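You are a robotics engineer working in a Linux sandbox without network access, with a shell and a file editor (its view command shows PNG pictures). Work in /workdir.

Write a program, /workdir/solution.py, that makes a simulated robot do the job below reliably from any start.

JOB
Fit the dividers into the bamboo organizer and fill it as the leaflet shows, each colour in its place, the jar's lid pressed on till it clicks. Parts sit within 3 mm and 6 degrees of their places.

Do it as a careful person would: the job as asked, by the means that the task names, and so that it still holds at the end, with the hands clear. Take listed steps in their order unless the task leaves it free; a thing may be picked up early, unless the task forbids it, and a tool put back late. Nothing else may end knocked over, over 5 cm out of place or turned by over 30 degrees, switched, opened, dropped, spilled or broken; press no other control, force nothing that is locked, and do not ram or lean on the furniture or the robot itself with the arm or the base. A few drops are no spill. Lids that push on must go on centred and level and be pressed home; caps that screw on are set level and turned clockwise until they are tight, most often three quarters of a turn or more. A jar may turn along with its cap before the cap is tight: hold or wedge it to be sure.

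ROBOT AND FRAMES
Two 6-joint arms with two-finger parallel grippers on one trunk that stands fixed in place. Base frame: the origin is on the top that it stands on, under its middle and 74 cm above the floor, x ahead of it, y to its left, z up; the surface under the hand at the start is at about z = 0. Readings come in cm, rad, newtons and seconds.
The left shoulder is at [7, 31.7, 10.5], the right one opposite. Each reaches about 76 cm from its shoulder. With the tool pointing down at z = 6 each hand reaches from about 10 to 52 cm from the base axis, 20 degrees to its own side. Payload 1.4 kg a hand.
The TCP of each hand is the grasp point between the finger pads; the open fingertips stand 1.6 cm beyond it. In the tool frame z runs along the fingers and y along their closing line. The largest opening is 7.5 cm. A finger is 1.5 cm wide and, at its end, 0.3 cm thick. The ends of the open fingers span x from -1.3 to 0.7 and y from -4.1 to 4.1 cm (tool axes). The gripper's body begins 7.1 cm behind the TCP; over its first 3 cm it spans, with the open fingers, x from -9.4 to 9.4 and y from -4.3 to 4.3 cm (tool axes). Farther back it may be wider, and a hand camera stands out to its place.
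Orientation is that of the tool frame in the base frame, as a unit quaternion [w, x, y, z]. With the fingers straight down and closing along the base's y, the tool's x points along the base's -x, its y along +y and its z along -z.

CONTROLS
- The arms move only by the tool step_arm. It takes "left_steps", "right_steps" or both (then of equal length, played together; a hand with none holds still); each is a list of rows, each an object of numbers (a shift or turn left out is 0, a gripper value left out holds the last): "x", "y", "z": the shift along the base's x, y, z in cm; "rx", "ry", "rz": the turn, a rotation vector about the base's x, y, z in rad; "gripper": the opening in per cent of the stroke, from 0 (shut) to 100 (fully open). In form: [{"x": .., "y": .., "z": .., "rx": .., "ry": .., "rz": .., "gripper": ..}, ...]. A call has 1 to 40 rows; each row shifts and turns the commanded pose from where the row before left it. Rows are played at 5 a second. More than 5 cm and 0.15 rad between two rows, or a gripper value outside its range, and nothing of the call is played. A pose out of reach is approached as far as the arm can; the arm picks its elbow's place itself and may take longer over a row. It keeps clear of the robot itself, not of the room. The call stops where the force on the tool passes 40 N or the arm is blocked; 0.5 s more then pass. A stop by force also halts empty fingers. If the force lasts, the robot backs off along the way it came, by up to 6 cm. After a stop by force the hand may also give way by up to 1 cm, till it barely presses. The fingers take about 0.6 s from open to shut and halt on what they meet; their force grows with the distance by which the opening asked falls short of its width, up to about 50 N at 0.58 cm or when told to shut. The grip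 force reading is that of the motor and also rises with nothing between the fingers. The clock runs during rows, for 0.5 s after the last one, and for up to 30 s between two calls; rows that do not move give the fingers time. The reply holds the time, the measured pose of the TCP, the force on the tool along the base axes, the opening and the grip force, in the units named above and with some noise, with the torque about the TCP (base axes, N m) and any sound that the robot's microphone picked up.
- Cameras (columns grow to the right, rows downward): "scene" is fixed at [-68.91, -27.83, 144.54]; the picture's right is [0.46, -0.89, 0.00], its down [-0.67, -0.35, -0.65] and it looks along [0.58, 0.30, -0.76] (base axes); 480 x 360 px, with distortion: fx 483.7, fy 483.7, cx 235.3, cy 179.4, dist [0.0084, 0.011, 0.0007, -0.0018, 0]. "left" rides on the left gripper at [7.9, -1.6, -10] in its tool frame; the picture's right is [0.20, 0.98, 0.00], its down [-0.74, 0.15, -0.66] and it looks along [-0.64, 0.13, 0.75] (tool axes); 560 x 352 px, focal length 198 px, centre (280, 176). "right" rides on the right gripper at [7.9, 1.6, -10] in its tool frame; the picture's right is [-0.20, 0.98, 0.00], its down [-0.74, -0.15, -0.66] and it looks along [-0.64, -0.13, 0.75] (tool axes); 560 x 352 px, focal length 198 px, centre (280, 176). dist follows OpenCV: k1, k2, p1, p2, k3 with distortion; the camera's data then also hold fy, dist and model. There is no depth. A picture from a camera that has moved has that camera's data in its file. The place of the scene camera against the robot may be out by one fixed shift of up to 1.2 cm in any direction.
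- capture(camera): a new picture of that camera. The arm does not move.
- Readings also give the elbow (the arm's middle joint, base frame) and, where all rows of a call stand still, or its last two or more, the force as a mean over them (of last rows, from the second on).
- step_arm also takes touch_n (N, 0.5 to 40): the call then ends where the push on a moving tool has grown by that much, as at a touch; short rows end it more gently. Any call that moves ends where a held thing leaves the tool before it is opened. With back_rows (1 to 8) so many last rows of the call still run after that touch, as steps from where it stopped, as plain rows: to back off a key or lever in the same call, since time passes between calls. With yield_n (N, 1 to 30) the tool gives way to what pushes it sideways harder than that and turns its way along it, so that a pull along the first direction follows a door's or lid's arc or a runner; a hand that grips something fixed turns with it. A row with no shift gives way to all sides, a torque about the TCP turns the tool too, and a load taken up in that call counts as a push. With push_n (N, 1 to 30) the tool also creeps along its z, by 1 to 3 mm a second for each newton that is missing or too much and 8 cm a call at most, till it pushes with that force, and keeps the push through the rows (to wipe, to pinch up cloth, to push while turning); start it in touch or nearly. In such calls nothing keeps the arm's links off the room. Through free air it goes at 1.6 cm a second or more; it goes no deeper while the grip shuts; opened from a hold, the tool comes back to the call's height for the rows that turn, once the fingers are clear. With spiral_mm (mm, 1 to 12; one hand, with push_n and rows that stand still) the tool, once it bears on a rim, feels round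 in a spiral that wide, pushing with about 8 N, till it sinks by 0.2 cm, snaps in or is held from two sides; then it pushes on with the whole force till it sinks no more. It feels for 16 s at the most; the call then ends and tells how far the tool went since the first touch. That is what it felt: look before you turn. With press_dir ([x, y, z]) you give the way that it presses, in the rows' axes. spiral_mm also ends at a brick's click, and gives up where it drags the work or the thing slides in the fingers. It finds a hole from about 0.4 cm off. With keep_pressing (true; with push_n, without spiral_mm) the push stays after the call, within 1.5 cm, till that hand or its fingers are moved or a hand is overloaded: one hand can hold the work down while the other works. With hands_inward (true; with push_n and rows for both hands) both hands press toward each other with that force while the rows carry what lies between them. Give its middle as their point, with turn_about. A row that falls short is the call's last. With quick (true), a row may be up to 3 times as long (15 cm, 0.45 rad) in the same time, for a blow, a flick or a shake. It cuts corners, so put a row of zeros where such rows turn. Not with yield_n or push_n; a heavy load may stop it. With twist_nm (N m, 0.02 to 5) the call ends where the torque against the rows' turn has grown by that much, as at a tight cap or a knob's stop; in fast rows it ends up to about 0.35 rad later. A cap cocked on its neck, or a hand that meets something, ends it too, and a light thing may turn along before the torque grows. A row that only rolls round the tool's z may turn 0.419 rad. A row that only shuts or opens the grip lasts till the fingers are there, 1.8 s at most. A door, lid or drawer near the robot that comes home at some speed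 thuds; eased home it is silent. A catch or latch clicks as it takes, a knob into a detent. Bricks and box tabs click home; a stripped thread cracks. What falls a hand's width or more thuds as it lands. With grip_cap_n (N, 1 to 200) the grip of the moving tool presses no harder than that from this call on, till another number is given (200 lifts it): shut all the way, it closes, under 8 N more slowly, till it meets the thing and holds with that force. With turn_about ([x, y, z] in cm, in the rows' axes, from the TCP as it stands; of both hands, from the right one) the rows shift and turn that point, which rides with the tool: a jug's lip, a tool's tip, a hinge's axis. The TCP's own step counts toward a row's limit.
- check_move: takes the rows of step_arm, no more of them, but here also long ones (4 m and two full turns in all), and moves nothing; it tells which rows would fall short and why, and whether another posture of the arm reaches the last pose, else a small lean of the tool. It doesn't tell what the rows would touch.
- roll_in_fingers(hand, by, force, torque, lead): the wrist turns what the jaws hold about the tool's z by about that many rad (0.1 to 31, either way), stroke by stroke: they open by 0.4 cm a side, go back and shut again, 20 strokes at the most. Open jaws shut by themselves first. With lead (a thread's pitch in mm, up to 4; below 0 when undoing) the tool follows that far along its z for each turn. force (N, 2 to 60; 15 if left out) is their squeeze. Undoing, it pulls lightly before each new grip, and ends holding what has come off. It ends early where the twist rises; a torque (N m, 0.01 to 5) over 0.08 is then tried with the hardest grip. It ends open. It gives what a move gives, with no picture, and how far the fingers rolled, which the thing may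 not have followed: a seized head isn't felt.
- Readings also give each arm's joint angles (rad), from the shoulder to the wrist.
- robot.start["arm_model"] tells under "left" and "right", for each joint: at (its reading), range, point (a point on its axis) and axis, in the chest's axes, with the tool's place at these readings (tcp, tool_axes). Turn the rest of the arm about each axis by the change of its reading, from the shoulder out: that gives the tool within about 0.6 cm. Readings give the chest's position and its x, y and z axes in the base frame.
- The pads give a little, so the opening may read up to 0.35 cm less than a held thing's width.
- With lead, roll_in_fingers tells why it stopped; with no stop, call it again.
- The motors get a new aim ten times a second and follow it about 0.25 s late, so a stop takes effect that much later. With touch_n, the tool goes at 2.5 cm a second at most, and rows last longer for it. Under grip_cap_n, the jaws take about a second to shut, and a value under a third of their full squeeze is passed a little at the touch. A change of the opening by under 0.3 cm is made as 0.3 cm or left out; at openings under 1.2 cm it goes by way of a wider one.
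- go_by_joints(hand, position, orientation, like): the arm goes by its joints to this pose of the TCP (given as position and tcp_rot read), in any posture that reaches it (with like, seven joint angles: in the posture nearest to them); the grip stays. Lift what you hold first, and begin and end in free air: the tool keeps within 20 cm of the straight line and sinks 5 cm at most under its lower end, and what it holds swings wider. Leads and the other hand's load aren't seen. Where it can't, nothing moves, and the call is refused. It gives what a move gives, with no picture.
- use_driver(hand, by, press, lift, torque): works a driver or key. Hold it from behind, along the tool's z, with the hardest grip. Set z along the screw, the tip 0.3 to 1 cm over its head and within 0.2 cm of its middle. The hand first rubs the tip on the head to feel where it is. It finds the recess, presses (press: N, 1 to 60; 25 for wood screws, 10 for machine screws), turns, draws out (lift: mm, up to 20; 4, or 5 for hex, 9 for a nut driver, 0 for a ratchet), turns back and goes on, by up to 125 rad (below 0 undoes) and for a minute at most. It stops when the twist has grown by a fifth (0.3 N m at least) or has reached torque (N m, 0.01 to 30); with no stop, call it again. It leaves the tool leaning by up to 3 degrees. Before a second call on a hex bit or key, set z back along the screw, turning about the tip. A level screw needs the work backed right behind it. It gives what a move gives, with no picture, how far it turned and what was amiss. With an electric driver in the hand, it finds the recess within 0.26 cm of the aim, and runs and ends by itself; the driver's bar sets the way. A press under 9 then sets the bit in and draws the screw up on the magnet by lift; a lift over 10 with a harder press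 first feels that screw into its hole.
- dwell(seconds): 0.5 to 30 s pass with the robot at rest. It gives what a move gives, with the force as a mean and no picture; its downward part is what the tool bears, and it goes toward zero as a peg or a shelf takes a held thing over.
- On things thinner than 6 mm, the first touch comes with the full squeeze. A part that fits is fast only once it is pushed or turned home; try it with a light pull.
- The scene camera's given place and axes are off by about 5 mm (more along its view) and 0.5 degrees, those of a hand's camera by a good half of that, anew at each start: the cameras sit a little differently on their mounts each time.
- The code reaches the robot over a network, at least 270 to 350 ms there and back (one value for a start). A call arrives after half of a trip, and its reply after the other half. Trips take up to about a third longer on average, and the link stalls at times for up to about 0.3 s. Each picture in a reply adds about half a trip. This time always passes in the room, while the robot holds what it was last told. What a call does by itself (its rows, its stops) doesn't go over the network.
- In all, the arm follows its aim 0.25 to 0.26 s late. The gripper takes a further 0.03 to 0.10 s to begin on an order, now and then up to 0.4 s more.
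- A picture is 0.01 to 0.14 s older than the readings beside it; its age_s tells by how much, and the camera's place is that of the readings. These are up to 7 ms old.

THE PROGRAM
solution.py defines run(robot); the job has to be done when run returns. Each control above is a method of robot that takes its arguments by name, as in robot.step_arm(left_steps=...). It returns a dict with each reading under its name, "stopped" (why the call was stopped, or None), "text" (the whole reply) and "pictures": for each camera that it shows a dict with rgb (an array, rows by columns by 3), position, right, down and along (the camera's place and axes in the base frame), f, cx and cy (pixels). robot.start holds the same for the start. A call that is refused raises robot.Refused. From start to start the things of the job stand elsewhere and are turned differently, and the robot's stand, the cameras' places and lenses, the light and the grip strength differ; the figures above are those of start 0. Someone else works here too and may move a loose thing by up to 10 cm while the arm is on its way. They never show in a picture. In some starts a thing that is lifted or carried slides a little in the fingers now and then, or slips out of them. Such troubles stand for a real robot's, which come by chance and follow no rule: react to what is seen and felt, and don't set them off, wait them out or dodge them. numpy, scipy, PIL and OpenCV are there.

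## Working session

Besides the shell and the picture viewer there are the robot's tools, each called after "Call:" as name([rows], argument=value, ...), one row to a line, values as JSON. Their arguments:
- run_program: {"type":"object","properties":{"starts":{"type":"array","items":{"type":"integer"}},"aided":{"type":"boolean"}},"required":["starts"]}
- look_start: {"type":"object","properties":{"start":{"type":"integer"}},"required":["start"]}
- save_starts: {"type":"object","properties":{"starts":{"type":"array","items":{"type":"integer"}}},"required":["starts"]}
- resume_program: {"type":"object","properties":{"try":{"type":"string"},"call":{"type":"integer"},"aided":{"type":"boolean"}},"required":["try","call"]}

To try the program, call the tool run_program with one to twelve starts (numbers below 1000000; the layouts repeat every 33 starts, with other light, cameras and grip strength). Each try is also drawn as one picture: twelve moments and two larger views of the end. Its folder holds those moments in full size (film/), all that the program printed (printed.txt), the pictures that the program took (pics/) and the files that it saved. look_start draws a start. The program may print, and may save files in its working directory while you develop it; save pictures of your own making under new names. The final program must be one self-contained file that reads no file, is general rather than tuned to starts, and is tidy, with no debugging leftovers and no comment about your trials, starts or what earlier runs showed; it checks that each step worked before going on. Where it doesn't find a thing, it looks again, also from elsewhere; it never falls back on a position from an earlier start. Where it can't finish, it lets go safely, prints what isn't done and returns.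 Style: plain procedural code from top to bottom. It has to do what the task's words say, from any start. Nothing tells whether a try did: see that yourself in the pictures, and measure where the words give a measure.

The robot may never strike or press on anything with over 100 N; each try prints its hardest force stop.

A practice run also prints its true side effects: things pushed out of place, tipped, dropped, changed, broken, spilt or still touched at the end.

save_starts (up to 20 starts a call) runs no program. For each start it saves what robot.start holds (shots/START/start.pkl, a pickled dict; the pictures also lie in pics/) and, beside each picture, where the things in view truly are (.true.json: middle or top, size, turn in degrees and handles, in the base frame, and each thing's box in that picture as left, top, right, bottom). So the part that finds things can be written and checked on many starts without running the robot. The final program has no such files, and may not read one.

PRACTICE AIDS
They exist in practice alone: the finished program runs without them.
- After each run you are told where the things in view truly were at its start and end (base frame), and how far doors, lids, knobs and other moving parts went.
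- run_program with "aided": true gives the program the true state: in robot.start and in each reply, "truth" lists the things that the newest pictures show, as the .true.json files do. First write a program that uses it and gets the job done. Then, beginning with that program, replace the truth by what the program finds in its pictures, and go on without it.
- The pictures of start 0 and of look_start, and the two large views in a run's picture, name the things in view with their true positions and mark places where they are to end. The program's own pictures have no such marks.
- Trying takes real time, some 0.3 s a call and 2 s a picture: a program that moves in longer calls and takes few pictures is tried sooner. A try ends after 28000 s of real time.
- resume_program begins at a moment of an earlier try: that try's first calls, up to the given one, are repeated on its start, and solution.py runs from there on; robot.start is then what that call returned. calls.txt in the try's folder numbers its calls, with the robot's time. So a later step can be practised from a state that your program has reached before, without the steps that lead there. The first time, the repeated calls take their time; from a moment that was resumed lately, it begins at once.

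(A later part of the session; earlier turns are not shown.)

```bash
cd /workdir; cat src/c_filter.py src/d_vision.py
```

```text
# ---------------------------------------------------------------- estimates

EXACT = np.zeros(6)
HAND_SPREAD = np.repeat([0.13, 0.3 * DEG], 3)
JOINT_ERROR_SPREAD = np.array([0.7, 0.9, 1.0, 4.0, 1.5, 2.0]) * DEG


def start_estimates(start):
    """Set up the joints' errors and a frame for each part of the arm and each shape."""
    names = ['base', 'hand', 'camera', *SHAPES]
    S.frames = {name: SimpleNamespace(parent=None, local=np.eye(4), at=slice(6 * k + 6, 6 * k + 12))
                for k, name in enumerate(names)}
    S.joint_error = np.zeros(6)
    S.covariance = np.diag(np.r_[JOINT_ERROR_SPREAD ** 2, np.zeros(6 * len(names))])
    S.known, S.lost, S.held = [], set(), None
    S.tries, S.random = 0, np.random.default_rng(0)
    S.mount = inverse(read_pose(start)) @ camera_pose(start['pictures']['left'])
    set_frame('base', None, np.eye(4), [2.0] * 3 + [0.8 * DEG] * 3)
    set_frame('hand', 'arm', np.eye(4), HAND_SPREAD)
    set_frame('camera', 'hand', S.mount, [0.25] * 3 + [0.35 * DEG] * 3)
    for finger in FINGERS:
        set_frame(finger, 'hand', np.eye(4), EXACT)
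    set_frame('arm base', None, pose(*ARM_BASE), EXACT)
    set_frame('right hand', None, pose(*start['right_position']), EXACT)
    for divider, y in SLOTS.items():
        set_frame(divider, 'rack', pose(0, y, SLOT_FLOOR), [0.1, 0.04, 0.01, 0.01, 0.001, 0.003])
    # In the middle of the work space the fingertips are read right to some millimetres.
    S.reading = tool_pose(40, 24, 8, 0, 0)
    note_reading(S.reading)
    hold_to('hand', None, S.reading, [0.6] * 3 + [1.0] * 3)
    note_reply(start)
    S.aim = S.reading


def read_pose(reply):
    T = pose(*reply['left_position'])
    T[:3, :3] = Rotation.from_quat(np.roll(reply['left_tcp_rot'], -1)).as_matrix()
    return T


def camera_pose(picture):
    T = pose(*picture['position'])
    axes = np.array([picture['right'], picture['down'], picture['along']]).T
    T[:3, :3] = Rotation.from_matrix(axes).as_matrix()
    return T


def note_reply(reply):
    S.reply = reply
    S.opening = reply['left_opening']
    for finger, side in zip(FINGERS, (-1, 1)):
        S.frames[finger].local = pose(y=side * S.opening / 2)
    note_reading(read_pose(reply))


def note_reading(reading):
    """Take in a new pose reading. The farther the hand went, the less its error is known."""
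    kept = np.exp(-apart(S.reading, reading) / 30)
    hand = S.frames['hand']
    hand.local = from_twist(kept * to_twist(hand.local))
    S.covariance[hand.at] *= kept
    S.covariance[:, hand.at] *= kept
    loosen('hand', np.sqrt(1 - kept ** 2) * HAND_SPREAD)
    S.reading, S.joints = reading, joints_for(reading)
    work_out_arm()


def work_out_arm():
    S.arm = links_of(S.joints + S.joint_error)[-1]
    S.screws = joint_screws(S.joints + S.joint_error)


def place_of(name):
    """The estimated pose of a frame in the base frame."""
    if name is None:
        return np.eye(4)
    if name == 'arm':
        return S.frames['base'].local @ S.arm
    return place_of(S.frames[name].parent) @ S.frames[name].local


def relative(name, other):
    return inverse(place_of(other)) @ place_of(name)


def sensitivity(name, other=None):
    """How the pose of a frame against another, in its own axes, depends on the state."""
    rows = np.zeros((6, len(S.covariance)))
    for link, sign in ((name, 1), (other, -1)):
        while link is not None:
            if link == 'arm':
                rows[:, :6] += sign * adjoint(place_of('base')) @ S.screws
                link = 'base'
            rows[:, S.frames[link].at] += sign * adjoint(place_of(link))
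            link = S.frames[link].parent
    return adjoint(inverse(place_of(name))) @ rows


def uncertainty(name, other=None):
    rows = sensitivity(name, other)
    return rows @ S.covariance @ rows.T


def set_frame(name, parent, local, spread):
    """Start a frame anew at this pose, independent of all that was known of it."""
    frame = S.frames[name]
    frame.parent, frame.local = parent, np.array(local)
    S.covariance[frame.at] = 0
    S.covariance[:, frame.at] = 0
    loosen(name, spread)


def loosen(name, spread, axes=np.eye(4)):
    """Allow for a frame having moved by this much, along axes that are given in it."""
    at, change = S.frames[name].at, adjoint(axes) * spread
    S.covariance[at, at] += change @ change.T


def loosen_on_table(name, shift, turn):
    """Allow for a thing having slid and turned on its support."""
    upright = inverse(place_of(name))
    upright[:3, 3] = 0
    loosen(name, [shift, shift, 0.005, 5e-4, 5e-4, turn], upright)


def attach(name, parent):
    """From now on the frame rides with this parent."""
    frame = S.frames[name]
    change = np.eye(len(S.covariance))
    change[frame.at] = sensitivity(name, parent)
    frame.local, frame.parent = relative(name, parent), parent
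    S.covariance = change @ S.covariance @ change.T


def update(name, other, information, twist):
    """Take in that a frame lies off by this twist against another."""
    rows = sensitivity(name, other)
    spread = S.covariance @ rows.T
    gain = spread @ np.linalg.solve(np.eye(6) + information @ rows @ spread, information)
    S.covariance = S.covariance - gain @ spread.T
    S.covariance = (S.covariance + S.covariance.T) / 2
    change = gain @ twist
    S.joint_error = S.joint_error + change[:6]
    work_out_arm()
    for frame in S.frames.values():
        frame.local = frame.local @ from_twist(change[frame.at])


def hold_to(name, other, target, spread):
    """Take in that a frame lies at this pose against another, within the spread."""
    update(name, other, np.diag(1 / np.square(spread)), to_twist(inverse(relative(name, other)) @ target))


def riding_with(name):
    """A known thing and all that rides with it."""
    return [name] + [rider for other in S.known if S.frames[other].parent == name
                     for rider in riding_with(other)]


# ---------------------------------------------------------------- pictures


EDGE_WEIGHT = 0.2
GRIPPER_BODY = np.array([(x, y, z) for x, z in ((1.4, -6.2), (3, -10)) for y in (-5.2, 5.2)])


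def project(view, points):
    """Pixels of points given in the camera's frame."""
    return view.focal * points[..., :2] / np.maximum(points[..., 2:], 0.5) + view.centre


def rays_through(view, pixels):
    rays = np.concatenate([(pixels - view.centre) / view.focal, np.ones_like(pixels[..., :1])], -1)
    return rays @ place_of('camera')[:3, :3].T


def sample(image, pixels):
    """The image at these pixels, interpolated. Outside of it the values are 0."""
    flat = pixels.reshape(-1, pixels.shape[-2], 2).astype(np.float32)
    return cv2.remap(image, flat, None, cv2.INTER_LINEAR).reshape(pixels.shape[:-1] + image.shape[2:])


def colour_features(rgb):
    """Redness, blueness and brightness against the colour of the table."""
    light = np.log((rgb + 6) / (S.table_colour + 6))
    red, green, blue = np.moveaxis(light, -1, 0)
    return np.stack([red - green, blue - green, light.max(-1)], -1).astype(np.float32)


def colour_likelihoods(features):
    """For each colour, how well each pixel agrees with it."""
    likely = []
    for mean, spread in np.float32(list(COLOURS.values())):
        distance = np.square((features - mean) / spread) @ np.ones(3, np.float32)
        likely.append(1 / (spread.prod() * np.square(np.square(1 + distance / 6))))
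    return np.array(likely)


def make_view(picture):
    rgb = picture['rgb'].astype(np.float32)
    features = colour_features(cv2.GaussianBlur(rgb, (0, 0), 0.6))
    view = SimpleNamespace(rgb=rgb, features=features, likely=colour_likelihoods(features), shares={},
                           focal=picture['f'],
                           centre=np.array([picture['cx'], picture['cy']]) - 0.5,
                           reading=camera_pose(picture) @ inverse(S.mount))
    tone = np.sqrt(cv2.GaussianBlur(rgb, (0, 0), 0.7) / S.table_colour.astype(np.float32))
    view.slopes = [cv2.Scharr(tone, -1, *order) / 32 for order in ((1, 0), (0, 1))]
    return view


def clear_of_hand(view, fingers):
    """The part of the picture that neither the gripper's body nor these fingers hide."""
    clear = np.zeros(view.rgb.shape[:2], np.float32)
    clear[2:-2, 2:-2] = 1
    outlines = [carry(relative('hand', 'camera'), GRIPPER_BODY)]
    for finger in fingers:
        outlines += np.split(carry(relative(finger, 'camera'), SHAPES[finger].corners), 2)
    for outline in outlines:
        hull = cv2.convexHull(project(view, outline).round().astype(np.int32))
        cv2.fillConvexPoly(clear, hull, 0)
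        cv2.polylines(clear, [hull], True, 0, 5)
    return clear


def cast(rays, names):
    """What the camera's rays meet first: its depth, its colour and its face's normal."""
    origin = place_of('camera')[:3, 3]
    depth = np.where(rays[:, 2] < -0.01, -origin[2] / np.minimum(rays[:, 2], -0.01), 1e4) + 0.01
    colour = np.zeros(len(rays), int)
    normal = np.tile([0.0, 0.0, 1.0], (len(rays), 1))
    for name in names:
        model, T = SHAPES[name], place_of(name)
        start, along = (origin - T[:3, 3]) @ T[:3, :3], rays @ T[:3, :3] + 1e-12
        ends = (model.middle + np.array([[-1], [1]]) * model.half - start)[:, None] / along
        near = np.flatnonzero(ends.min(0).max(-1) <= ends.max(0).min(-1))
        if not len(near):
            continue
        slope = np.einsum('nk,pfk->npf', along[near], model.planes[..., :3], optimize=True) + 1e-14
        reach = -(model.planes[..., :3] @ start + model.planes[..., 3]) / slope
        entries = np.where(slope < 0, reach, -np.inf)
        entry = entries.max(-1)
        entry[(entry > np.where(slope > 0, reach, np.inf).min(-1)) | (entry < 0)] = np.inf
        part = entry.argmin(1)
        first = np.flatnonzero(entry.min(1) < depth[near])
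        hit, part = near[first], part[first]
        depth[hit], colour[hit] = entry[first, part], model.colours[part]
        normal[hit] = model.planes[part, entries[first, part].argmax(-1), :3] @ T[:3, :3].T
    return depth, colour, normal


def visible_edges(view, names, spacing=3.0):
    """Points on the edges of these things that should show, in the first thing's frame.

    Each comes with its pixel, the picture's normal that points out of the thing, the
    colours on its two sides and the way its pixel moves with the first thing's twist.
    """
    to_camera = relative(names[0], 'camera')
    points, tangents = [], []
    for name in names:
        edges, eye = SHAPES[name].edges, relative('camera', name)[:3, 3]
        facing = (edges[:, 2:] * (eye - edges[:, :1])).sum(-1) > 0
        sharp = (edges[:, 2] * edges[:, 3]).sum(-1) < 0.85
        edges = edges[(facing[:, 0] != facing[:, 1]) | (facing[:, 0] & sharp)]
        span, sight = edges[:, 1] - edges[:, 0], edges[:, :2].mean(1) - eye
        length = view.focal * norm(np.cross(span, unit(sight))) / np.maximum(norm(sight), 6)
        ends = np.cumsum(length / spacing)
        marks = np.arange(0.5, ends[-1]) if len(ends) else np.zeros(0)
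        k = np.searchsorted(ends, marks)
        share = 1 - (ends[k] - marks) * spacing / length[k]
        T = relative(name, names[0])
        points.append(carry(T, edges[k, 0] + share[:, None] * span[k]))
        tangents.append(unit(span[k]) @ T[:3, :3].T)
    points, tangents = np.vstack(points), np.vstack(tangents)
    seen = carry(to_camera, points)
    pixels = project(view, seen)
    keep = (seen[:, 2] > 2) & (sample(view.clear, np.vstack([pixels, [0, 0]]))[:-1] > 0.99)
    points, tangents, seen, pixels = points[keep], tangents[keep], seen[keep], pixels[keep]

    along = unit(project(view, seen + 0.01 * tangents @ to_camera[:3, :3].T) - pixels)
    normals = along[:, ::-1] * [1, -1]
    sides = np.vstack([pixels - 0.02 * normals, pixels + 0.02 * normals])
    depth, colour, face = (np.array(np.split(found, 2))
                           for found in cast(rays_through(view, sides), {*S.known, *names}))
    miss = np.abs(depth - seen[:, 2])
    flip = np.where(miss.max(0) < 0.08, colour[1] > colour[0], miss[1] < miss[0])
    normals[flip] *= -1
    colour[:, flip] = colour[::-1, flip]
    crease = ((face[0] * face[1]).sum(-1) < 0.85) | (miss.max(0) > 0.3)
    shows = (miss.min(0) < 0.08) & (depth.min(0) > seen[:, 2] - 0.08) & (
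        (colour[0] != colour[1]) | crease & (colour[0] != COLOUR_NAMES.index('black')))

    slope = np.zeros((len(points), 2, 3))
    slope[:, 0, 0] = slope[:, 1, 1] = 1
    slope[:, :, 2] = -seen[:, :2] / seen[:, 2:]
    slope = view.focal / seen[:, 2, None, None] * slope @ to_camera[:3, :3]
    motion = np.concatenate([slope, np.cross(points[:, None], slope)], -1)
    return SimpleNamespace(points=points[shows], pixels=pixels[shows], normals=normals[shows],
                           inner=colour[0, shows], outer=colour[1, shows], motion=motion[shows])


def edges_after(view, names, twist):
    """The visible edges if these things were moved together by the first one's twist."""
    move = place_of(names[0]) @ from_twist(twist) @ inverse(place_of(names[0]))
    before = {name: S.frames[name].local for name in names if S.frames[name].parent not in names}
    for name, local in before.items():
        S.frames[name].local = local @ inverse(place_of(name)) @ move @ place_of(name)
    edges = visible_edges(view, names)
    for name, local in before.items():
        S.frames[name].local = local
    return edges


def colour_share(view, inner, outer):
    """How likely each pixel is to show one colour rather than the other or the background."""
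    if (inner, outer) not in view.shares:
        rivals = {outer, 2} if inner == 1 else {outer, 0, 1, 2} - {inner}
        total = view.likely[inner] + sum(view.likely[rival] for rival in rivals) + 0.3
        view.shares[inner, outer] = view.likely[inner] / total
    return view.shares[inner, outer]


def colour_step(view, edges, pixels, reach):
    """How clearly each edge's own colour ends at these pixels, from -1 to 1."""
    step = np.zeros(pixels.shape[:-1], np.float32)
    for inner, outer in set(zip(edges.inner, edges.outer)):
        own = (edges.inner == inner) & (edges.outer == outer)
        share, offset = colour_share(view, inner, outer), reach * edges.normals[own]
        step[:, own] = sample(share, pixels[:, own] - offset) - sample(share, pixels[:, own] + offset)
    return step


def search_outline(view, edges, prior):
    """The twist, among those that the prior allows, that best fits the colours' outline."""
    outline = np.flatnonzero(edges.inner != edges.outer)
    outline = outline[::1 + len(outline) // 200]
    edges = SimpleNamespace(**{key: value[outline] for key, value in vars(edges).items()})
    metric = np.einsum('nik,nil->kl', edges.motion, edges.motion) / len(outline)
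    random = np.random.default_rng(0)
    best = np.zeros((1, 6))
    for size in (40, 10, 6, 3):
        spread = np.linalg.cholesky(inverse(inverse(2 * prior) + metric / size ** 2))
        draws = np.vstack([best, np.resize(best, (600, 6)) + random.normal(size=(600, 6)) @ spread.T])
        pixels = edges.pixels + np.einsum('nik,mk->mni', edges.motion, draws, optimize=True)
        clear = sample(view.clear, pixels)
        step = sum(colour_step(view, edges, pixels, reach) for reach in (2, 4, 7)) / 3
        score = (step * clear + 0.15 * (1 - clear)).mean(1)
        best = draws[np.argsort(0.004 * (draws @ inverse(prior) * draws).sum(1) - score)[:6]]
    return best[0]


def edge_peaks(view, edges, reach):
    """The clearest steps in the picture along each edge's normal: where, and how clear."""
    steps = np.arange(-reach - 0.5, reach + 0.6, 0.5)
    pixels = edges.pixels + steps[:, None, None] * edges.normals
    along = edges.normals[:, ::-1] * [1, -1]
    slope = sum(sample(view.slopes[k], pixels + side * along) * edges.normals[:, k, None]
                for k in (0, 1) for side in (-1, 0, 1)) / 3
    strength = norm(slope) * (sample(view.clear, pixels) > 0.99)
    fitting = np.where(edges.inner == edges.outer, 0.6,
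                       0.3 + np.clip(colour_step(view, edges, pixels, 2), -0.25, 0.7))
    before, at, after = strength[:-2], strength[1:-1], strength[2:]
    clearness = fitting[1:-1] * at ** 2 / (at ** 2 + 0.025 ** 2) * ((at >= before) & (at > after))
    offsets = steps[1:-1, None] + 0.25 * (after - before) / np.maximum(2 * at - before - after, 1e-9)
    order = np.argsort(-clearness, 0)[:4]
    return np.take_along_axis(offsets, order, 0), np.take_along_axis(clearness, order, 0)


def pull_to_peaks(rows, offsets, clearness, prior, twists, scales):
    """Let each twist settle on the peaks. Gives the best one with its normal equations."""
    for scale in scales:
        left = offsets - (twists @ rows.T)[:, None]
        near = clearness * np.exp(-0.5 * np.minimum(np.square(left / scale), 50))
        total = near.sum(1) + 0.08
        information = np.einsum('mn,nk,nl->mkl', EDGE_WEIGHT * near.sum(1) / total / scale ** 2,
                                rows, rows, optimize=True)
        pull = EDGE_WEIGHT * (near * offsets).sum(1) / total / scale ** 2 @ rows
        score = EDGE_WEIGHT * np.log(total).sum(1) - 0.5 * (twists @ inverse(prior) * twists).sum(1)
        twists = np.linalg.solve(information + inverse(prior), pull[..., None])[..., 0]
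    k = score.argmax()
    return twists[k], information[k], pull[k], near[k].max(0), score[k] + 1.5 * EDGE_WEIGHT * len(rows)


def fit(view, names):
    """Fit these things, as one rigid body, to the picture. The estimates stay as they are.

    Gives the twist of the first thing, its information matrix, how unlikely it was, the
    evidence for it, the shares of the outline and of the creases that were found and the
    outline's length in pixels. Gives None if too little shows.
    """
    prior = uncertainty(names[0], 'camera') + 1e-10 * np.eye(6)
    twist, random = np.zeros(6), np.random.default_rng(0)
    edges = visible_edges(view, names)
    if len(edges.points) < 10:
        return None
    doubt = np.sqrt(np.einsum('nik,kl,nil->n', edges.motion, prior, edges.motion).mean())
    if doubt > 4 and (edges.inner != edges.outer).sum() >= 8:
        twist = search_outline(view, edges, prior)
    for reach, starts in [(12, 60)] * int(doubt > 2) + [(6, 30), (2.5, 1)]:
        if twist.any():
            edges = edges_after(view, names, twist)
        if len(edges.points) < 10:
            return None
        offsets, clearness = edge_peaks(view, edges, reach)
        rows = np.einsum('ni,nik->nk', edges.normals, edges.motion)
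        spread = inverse(inverse(2 * prior) + rows.T @ rows / len(rows) / (reach / 5) ** 2)
        twists = twist + random.normal(size=(starts, 6)) @ np.linalg.cholesky(spread).T
        twists[0] = twist
        scales = np.geomspace(max(reach / 4, 1), 0.7, 7)
        twist, information, pull, found, score = pull_to_peaks(rows, offsets + rows @ twist, clearness,
                                                               prior, twists, scales)
    outline = edges.inner != edges.outer
    return SimpleNamespace(twist=np.linalg.solve(information + 1e-4 * inverse(prior), pull),
                           information=information, length=3 * outline.sum(), score=score,
                           surprise=twist @ np.linalg.solve(prior, twist),
                           share=(found[outline] > 0.1).sum() / max(outline.sum(), 1),
                           creases=(found[~outline] > 0.1).sum() / max((~outline).sum(), 1))
```

```bash
cd /workdir; cat src/e_seeing.py src/f_ways.py
```

```text
# ---------------------------------------------------------------- finding and following things

LOOSE_THINGS = ['organizer', 'rack', 'stand', 'jar', 'lid', *POLISHES, *LIPSTICKS]
WOOD = {COLOUR_NAMES.index(colour) for colour in ('bamboo', 'pale', 'brown')}


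def colour_of_table(pictures):
    """The commonest colour near the arm's base, where the pictures show mostly table."""
    pixels = np.vstack([picture['rgb'][:130:4, ::4].reshape(-1, 3) for picture in pictures]) + 6.0
    colour = np.median(pixels, 0)
    for tolerance in (0.3, 0.15, 0.08, 0.05):
        red, green, blue = np.log(pixels / colour).T
        alike = (np.maximum(abs(red - green), abs(blue - green)) < tolerance) & (abs(green) < 0.5)
        colour = np.median(pixels[alike], 0)
    return colour - 6


def recall(view):
    """Put the estimated hand where it was when the picture was taken."""
    note_reading(view.reading)
    view.clear = clear_of_hand(view, FINGERS)


def corners_of(names):
    """The corners of these things, in the first one's frame."""
    return np.vstack([carry(relative(name, names[0]), SHAPES[name].corners) for name in names])


def paint_outline(canvas, pixels, value):
    cv2.fillConvexPoly(canvas, cv2.convexHull(np.int32(pixels.clip(-3e3, 3e3) * 16)), value, shift=4)


def unexplained(view, names):
    """The part of the picture that neither the hand nor these things cover."""
    free = np.uint8(view.clear)
    for name in names:
        paint_outline(free, project(view, carry(relative(name, 'camera'), SHAPES[name].corners)), 0)
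    return cv2.erode(free, np.ones((3, 3)))


def blobs_of(view, names, explained):
    """The largest patches with the colours of these things that no other thing explains."""
    colours = {colour for name in names for colour in SHAPES[name].colours} - {COLOUR_NAMES.index('black')}
    colours |= WOOD if colours & WOOD else set()
    free = unexplained(view, [other for other in explained if colours & set(SHAPES[other].colours)
                              or other == 'leaflet' and colours & WOOD])
    mask = free * (view.likely[list(colours)].sum(0) > 0.5 * view.likely.sum(0) + 0.3)
    mask = cv2.morphologyEx(cv2.morphologyEx(mask, cv2.MORPH_OPEN, np.ones((3, 3))),
                            cv2.MORPH_CLOSE, np.ones((3, 3)))
    _, labels, stats, _ = cv2.connectedComponentsWithStats(mask)
    largest = [k + 1 for k in np.argsort(-stats[1:, cv2.CC_STAT_AREA])[:4]
               if stats[k + 1, cv2.CC_STAT_AREA] > 50]
    return [cv2.findNonZero(np.uint8(labels == k))[:, 0].astype(float) for k in largest], free


def best_draw(score, seeds, spread, stages):
    """Search at random for the values with the highest score, in ever narrower stages."""
    random = np.random.default_rng(0)
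    for width, count in stages:
        steps = random.normal(size=(count, len(spread))) * spread * width
        draws = np.vstack([seeds, np.resize(seeds, steps.shape) + steps])
        scores = score(draws)
        seeds = draws[np.argsort(-scores)[:count // 25]]
    return seeds[0], scores.max()


def match_blob(view, blob, free, corners, rest):
    """The pose on the table whose outline best covers the blob, and how well it does."""
    scale = min(1.0, 50 / np.ptp(blob, axis=0).max())
    free = cv2.resize(free, None, fx=scale, fy=scale, interpolation=cv2.INTER_NEAREST)
    patch = np.zeros_like(free)
    paint_outline(patch, blob * scale, 1)
    patch &= free
    corners = carry(rest, corners)
    corners = corners[ConvexHull(corners).vertices]
    eye, ray = place_of('camera')[:3, 3], rays_through(view, blob.mean(0))
    middle = eye + ray * (corners[:, 2].mean() - eye[2]) / min(ray[2], -0.05)
    size = norm(corners[:, :2]).max()
    doubt = np.sqrt(uncertainty('camera')[3:, 3:].trace()) * norm(middle - eye) / 2

    def overlap(pixels):
        canvas = np.zeros_like(free)
        paint_outline(canvas, pixels * scale, 1)
        return cv2.countNonZero(canvas & patch) / cv2.countNonZero(canvas & free | patch)

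    def score(draws):
        outlines = project(view, carry(inverse(place_of('camera')) @ pose(*draws.T), corners))
        return np.array([overlap(pixels) for pixels in outlines]) - 0.01 * np.square(draws[:, 2] / doubt)

    best, match = best_draw(score, [[*middle[:2], 0, 0]], [size + 1, size + 1, doubt, 3],
                            [(0.4, 400), (0.2, 200), (0.08, 150), (0.03, 80)])
    return pose(*best * [1, 1, 0, 1]) @ rest, match


def match_tops(view, name):
    """Poses on the table where the picture, redrawn from above, shows this white thing's top."""
    model, cell = SHAPES[name], 0.25
    top = 2 * model.half[2]
    grid = np.dstack(np.meshgrid(np.arange(-15, 70, cell), np.arange(-35, 65, cell), top))
    pixels = project(view, carry(inverse(place_of('camera')), grid))
    whiteness = view.features[..., 2] - 2 * abs(view.features[..., :2]).sum(-1)
    plan = sample(whiteness.clip(-0.8, 0.8) * view.clear, pixels)
    plan += np.random.default_rng(0).normal(0, 0.05, plan.shape).astype(np.float32)
    size = int(model.half.max() / cell) + 5
    patch = np.dstack(np.meshgrid(*[np.arange(-size, size + 1) * cell] * 2, top - 0.05))
    matches = []
    for yaw in np.arange(0, 180, 10 if name == 'stand' else 180) * DEG:
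        points = carry(pose(yaw=-yaw), patch)
        heights = np.einsum('yxk,pfk->yxpf', points, model.planes[..., :3]) + model.planes[..., 3]
        gap = heights.max(-1).min(-1)
        counts = (abs(points[..., :2]) < model.half[:2]).all(-1) if name == 'stand' else gap < 0.9
        match = cv2.matchTemplate(plan, np.float32(gap < 0), cv2.TM_CCOEFF_NORMED, mask=np.uint8(counts))
        for _ in range(3):
            _, score, _, (column, row) = cv2.minMaxLoc(match)
            matches.append((pose(*grid[row + size, column + size, :2], 0, yaw), score))
            cv2.circle(match, (column, row), size, 0, -1)
    return [match for match in matches if match[1] > 0.62]


def find_leaflet(views):
    """Find the leaflet as the sheet that covers most of the cream paper in the pictures."""
    across, up = combinations(np.linspace(-20.5, 20.5, 16), np.linspace(0.02, 0.98, 13))
    points = np.c_[14 * up, across, 26.5 * up]
    S.known = [name for name in S.known if name != 'leaflet']
    others = np.vstack([carry(place_of(name), SHAPES[name].middle + SHAPES[name].half * [(1, 1, 0), (1, -1, 0),
                                                                                         (-1, 1, 0), (-1, -1, 0)])
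                        for name in S.known])
    cameras, votes = [], []
    for view in views:
        recall(view)
        cameras.append(inverse(place_of('camera')))
        redness, _, brightness = cv2.split(view.features)
        overexposed = view.rgb[..., 0] > 248
        paper = np.minimum((redness - 0.015) / 0.03 + 9 * overexposed, brightness / 0.15).clip(-0.7, 1)
        paper = cv2.morphologyEx(np.float32(paper), cv2.MORPH_CLOSE, np.ones((9, 9)))
        votes.append(cv2.blur(paper * unexplained(view, S.known), (9, 9)))

    def score(draws):
        places, total = pose(*draws[:, :2].T, 0, draws[:, 2]), 0
        for view, camera, vote in zip(views, cameras, votes):
            poses = camera @ places
            seen = carry(poses, points)
            facing = (poses[:, :3, 3] * (poses[:, :3, :3] @ [0.88, 0, -0.47])).sum(-1).clip(0)
            total += facing * (sample(vote, project(view, seen)) / seen[..., 2].clip(22) ** 3).sum(1)
        inside = ([7, 21] - abs(carry(inverse(places), others)[..., :2] - [7, 0])).min(-1).max(-1)
        return total * np.exp(-0.1 * inside.clip(0))

    starts = about_base(*combinations(np.arange(25, 90, 5), np.arange(-80, 41, 6) * DEG, np.arange(-1.2, 1.3, 0.3)))
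    best, match = best_draw(score, np.c_[starts[:, :2, 3], yaw_of(starts) + np.pi], [4, 4, 0.2],
                            [(0.5, 2000), (0.7, 2000), (0.35, 800), (0.12, 400)])
    if match > 0.02:
        set_frame('leaflet', None, pose(*best[:2], 0, best[2]), EXACT)
        S.known.append('leaflet')
    TRACE('leaflet', best, match, None)


def find(view, name):
    """Look for a thing, with what rides on it, anywhere on the table. Tells if it is found."""
    names = riding_with(name) if name in S.known or name != 'rack' else ['rack', *DIVIDERS]
    others = [other for other in S.known if other not in names]
    missed = name in S.lost or name not in S.known
    if name in ('stand', 'lid'):
        matches = match_tops(view, name) if missed else []
    else:
        blobs, free = blobs_of(view, names, others if missed else S.known)
        corners = corners_of(names)[48 if name in LIPSTICKS else 0:]
        matches = [match_blob(view, blob, free, corners, np.eye(4)) for blob in blobs]
        matches = [match for match in matches if match[1] > 0.65]
    core = SHAPES[name].middle + SHAPES[name].half * np.vstack([np.eye(3), -np.eye(3)]) * 0.6
    matches = [(place, score) for place, score in matches if norm(place[:2, 3] - ARM_BASE) < 90 and
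               clearance(place[None], np.c_[core, np.zeros(6)], others + ROBOT_PARTS, 0)[0] > 0]
    frame = S.frames[name]
    before = frame.parent, frame.local, S.covariance.copy()
    places = [place for place, _ in sorted(matches, key=lambda match: -match[1])[:3]]
    if name == 'rack' and name not in S.known:
        places += [place @ pose(yaw=np.pi) for place in places]
    elif name in ('organizer', 'rack') and name in S.known:
        places = [place @ pose(yaw=np.pi * ((inverse(place) @ frame.local)[0, 0] < 0)) for place in places]
    fits = []
    for place in places:
        set_frame(name, None, place, EXACT)
        loosen_on_table(name, 0.8, 0.1)
        result = fit(view, names)
        TRACE(name, 0, result, place)
        boxy = name in ('stand', 'rack') or name == 'organizer' and name in S.known
        if agrees(result, 0.75) and (not boxy or result.creases > 0.6 and result.length > 8 * SHAPES[name].half.sum()):
            fits.append((result, place))
    if not fits:
        frame.parent, frame.local, S.covariance = before
        return False
    result, place = max(fits, key=lambda pair: pair[0].share + pair[0].creases)
    set_frame(name, None, place, EXACT)
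    loosen_on_table(name, 20, 1)
    update(name, 'camera', 0.1 * result.information, result.twist)
    S.known += [other for other in names if other not in S.known]
    S.lost.discard(name)
    TRACE('found', name, before[1], None)
    return True


def turn_organizer_right(views):
    """Tell the organizer's two ends apart by which way round its grooves fit the pictures."""
    frame, found = S.frames['organizer'], []
    for _ in range(2):
        found.append(0)
        for view in views:
            recall(view)
            result = fit(view, ['organizer'])
            found[-1] += result.creases * result.length if result else 0
        frame.local = frame.local @ pose(yaw=np.pi)
    TRACE('flip', found, None, None)
    if found[1] > found[0]:
        set_frame('organizer', None, frame.local @ pose(yaw=np.pi), [0.2, 0.2, 0.005, 5e-4, 5e-4, 0.01])


def TRACE(*a):
    pass


def agrees(result, share=0.6):
    return result is not None and result.length >= 40 and result.share > share


def allow_for_moving(name):
    """Allow for a thing having slid in the fingers, in its slot or on the table."""
    if name == S.held:
        loosen(name, [0.4, 0.02, 0.4, 0.004, 0.07, 0.004], relative('hand', name) @ PADS)
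    elif name in DIVIDERS and S.frames[name].parent:
        loosen(name, [0.5, 0.05, 0.5, 0.01, 0.06, 0.005])
    else:
        loosen_on_table(name, 0.7, 0.08)


def fit_if_moved(view, name, result):
    """A clearly better fit that allows for a thing having moved, or else the given one."""
    frame = S.frames[name]
    local, covariance = frame.local, S.covariance
    best, bar = (result, local, covariance), max(result.score + 2.4 if result else 0, 2.5)
    for swing in np.arange(-48, 49, 8) * DEG if name == S.held and not agrees(result, 0.7) else [0]:
        frame.local, S.covariance = PADS @ pose(pitch=swing) @ inverse(PADS) @ local, covariance.copy()
        allow_for_moving(name)
        wider = fit(view, riding_with(name))
        if agrees(wider, 0.65) and wider.score > bar:
            if wider.surprise > 12 and name != S.held:
                loosen_on_table(name, 5, 0.5)
            best, bar = (wider, frame.local, S.covariance), wider.score
    result, frame.local, S.covariance = best
    return result


def follow(view, name):
    """Update a thing from the picture. If its place is seen to be empty, it counts as lost."""
    result = fit(view, riding_with(name))
    if name == S.held or agrees(result, -1) and (result.share < 0.75 or result.surprise > 20):
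        result = fit_if_moved(view, name, result)
    TRACE('follow', name, result, None)
    if agrees(result):
        update(name, 'camera', result.information, result.twist)
        view.seen.add(name)
        S.lost.discard(name)
    elif result and result.share < 0.4 and result.length > 70:
        S.lost.add(name)


def observe(view, closely=(), sought=LOOSE_THINGS):
    """Take in a picture: the camera's pose, the things that show, and those that moved."""
    recall(view)
    view.seen = set()
    resting = [name for name in S.known if name not in {*S.lost, *riding_with('hand'), 'leaflet'}]
    result = fit(view, resting) if resting else None
    if agrees(result, 0.7) and result.surprise < 70:
        update(resting[0], 'camera', 0.1 * result.information, result.twist)
    for name in S.known:
        if S.frames[name].parent in (None, 'hand') and name != 'leaflet' or name in closely:
            follow(view, name)
    for name in sought:
        may_have_moved = name in POLISHES + LIPSTICKS + ['jar'] and S.frames[name].parent is None
        missed = name not in S.known or name in S.lost and name != S.held
        if (missed or may_have_moved and name not in view.seen) and find(view, name):
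            follow(view, name)


def fit_fingers(view):
    """Learn from the outline of the empty fingers how the camera sits on the hand."""
    view.clear = clear_of_hand(view, [])
    result = fit(view, FINGERS)
    if agrees(result, 0.7):
        update(FINGERS[0], 'camera', 0.3 * result.information, result.twist)
    TRACE('fingers', 0, result, S.frames['camera'].local)


# ---------------------------------------------------------------- clearance and free ways

FAR = 2.0
HAND_BALLS = np.array([(x, y, z, 2.4) for x in (-7, -1.6) for y in (-2.6, 2.6) for z in (-9.3, -13)] +
                      [(-4.3, 0, -10, 3), (4, -1, -11, 2), (8.7, -1.7, -11, 2.1),
                       (-4.4, 0, -17, 5), (-4.4, 0, -23, 5)])


def skin_of(name, frame):
    """Points on a thing and on what rides with it, as balls without radius in this frame."""
    points = np.vstack([carry(relative(part, frame), SHAPES[part].skin) for part in riding_with(name)])
    return np.c_[points, np.zeros(len(points))]


def hand_balls(opening):
    """Balls that cover the hand at this opening, in the tool's frame."""
    points = np.vstack([np.vstack([SHAPES[finger].corners, SHAPES[finger].skin]) + [0, side * opening / 2, 0]
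                        for finger, side in zip(FINGERS, (-1, 1))])
    return np.vstack([HAND_BALLS, np.c_[points, np.zeros(len(points))]])


def moving_balls():
    """Balls that cover the hand as it is now, and what it holds."""
    return np.vstack([hand_balls(S.opening), skin_of(S.held, 'hand')]) if S.held else hand_balls(S.opening)


def obstacles(leaving_out=None):
    left_out = riding_with(leaving_out) if leaving_out else []
    return [name for name in S.known + ROBOT_PARTS if name not in left_out]


def clearance(tools, balls, names, caution=1.5):
    """The least gap between balls that ride with each pose and the table or these things."""
    points = carry(tools, balls[:, :3])
    radii = np.broadcast_to(balls[:, 3], points.shape[:-1])
    gaps = np.minimum(points[..., 2] - radii, FAR)
    low, high = (points - radii[..., None]).min(1), (points + radii[..., None]).max(1)
    for name in names:
        model, T = SHAPES[name], place_of(name)
        margin = caution if name == 'leaflet' else 0
        middle, half = carry(T, model.middle)[0], abs(T[:3, :3]) @ model.half + FAR + margin
        close = np.flatnonzero(((low < middle + half) & (high > middle - half)).all(-1))
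        local = (points[close] - T[:3, 3]) @ T[:3, :3]
        outside = norm(np.maximum(abs(local - model.middle) - model.half, 0))
        rows, columns = np.nonzero(outside - radii[close] < FAR + margin)
        heights = local[rows, columns] @ model.planes[..., :3].transpose(0, 2, 1) + model.planes[:, None, :, 3]
        gap = np.maximum(heights.max(-1).min(0), np.where(outside > 0, outside, -np.inf)[rows, columns])
        at = close[rows], columns
        gaps[at] = np.minimum(gaps[at], gap - radii[at] - margin)
    return gaps.min(1)


def joints_reaching(tools):
    """Joint readings that bring the true tool to these poses, and their room to the limits."""
    joints = joints_for(inverse(place_of('base')) @ tools @ inverse(S.frames['hand'].local))
    return joints - S.joint_error, np.minimum(room_of(joints), room_of(joints - S.joint_error))


def true_tools(joints):
    return place_of('base') @ links_of(joints + S.joint_error)[-1] @ S.frames['hand'].local


def strain(tools):
    """A cost for poses near the limits of the arm. It is infinite beyond them."""
    room = joints_reaching(tools)[1]
    return np.where(room > 0.05, 6 * np.exp(-room.clip(0) / 0.08), np.inf)


def crowding(tools, costs, balls, names):
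    """The costs with a share added for small gaps. Each cost has its poses in the last axis."""
    costs, usable = costs.copy(), np.isfinite(costs)
    if usable.any():
        gaps = clearance(tools[usable].reshape(-1, 4, 4), balls, names).reshape(usable.sum(), -1).min(1)
        costs[usable] += np.where(gaps > 0.12, 6 * np.exp(-gaps.clip(0) / 0.3), np.inf)
    return costs


def shortest_way(states, weights, free):
    """The shortest free way over the states from the first to the second one, or None."""
    gaps = norm((states[:, None] - states) * weights)
    by_way_of = np.full(gaps.shape, np.inf)
    by_way_of[0, 0], ways = 0, {}
    for _ in range(2500):
        a, b = np.unravel_index((by_way_of + 1.3 * gaps[1]).argmin(), gaps.shape)
        cost, by_way_of[a, b] = by_way_of[a, b], np.inf
        if not np.isfinite(cost):
            break
        if a == b or free(np.linspace(states[a], states[b], int(gaps[a, b] / 1.2) + 2)):
            ways[b] = ways.get(a, []) + [states[b]]
            if b == 1:
                return np.array(ways[b])
            by_way_of[b] = cost + gaps[b] + 2
            by_way_of[:, list(ways)] = np.inf
    return None


def way_to(goal):
    """Joint readings on a free way for the hand, and what it holds, to this pose."""
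    target, room = joints_reaching(goal)
    if room < 0.01:
        raise Trouble('a pose is out of reach')
    ends = np.array([place_of('hand'), goal])
    balls, names = moving_balls(), obstacles(S.held)
    end_gaps = clearance(ends, balls, names)
    upright = relative(S.held, 'hand')[:3, 2] if S.held else np.zeros(3)
    lowest = min(0.85, (ends[:, 2, :3] @ upright).min() - 0.05)

    def clear(tools):
        needed = np.min([gap - 0.1 + 0.3 * apart(end, tools) for end, gap in zip(ends, end_gaps)], 0)
        return (clearance(tools, balls, names) > np.minimum(needed, 1.5)) & (tools[:, 2, :3] @ upright > lowest)

    states = np.array([S.joints, target])
    if clear(true_tools(np.linspace(*states, int(apart(*ends) / 1.2) + 3))).all():
        return states
    blend = S.random.uniform(-0.6, 1.6, (900, 1)).clip(0, 1)
    joints = S.joints + blend * (target - S.joints)
    up, out, aside, swing = S.random.uniform([0, -9, -0.12, -0.1], [11, 3, 0.12, 0.45], (900, 4)).T
    tools, radial = true_tools(joints), pose(yaw=-joints[:, 0])
    places = tools[:, :3, 3] + (radial @ pose(out, 30 * aside, up))[:, :3, 3]
    tools = radial @ pose(pitch=-swing) @ inverse(radial) @ tools
    tools[:, :3, 3] = places
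    steps = np.array([1.5, 3, 5])[:, None]
    tools = np.vstack([*ends @ pose(z=-steps), *raised(ends, steps), tools])
    joints, room = joints_reaching(tools)
    joints, tools = joints[room > 0.08], tools[room > 0.08]
    states = np.vstack([states, joints[clear(tools)][:200]])
    way = shortest_way(states, [35, 30, 22, 20, 18, 12], lambda line: clear(true_tools(line)).all())
    if way is None:
        raise Trouble('there is no free way')
    return way
```

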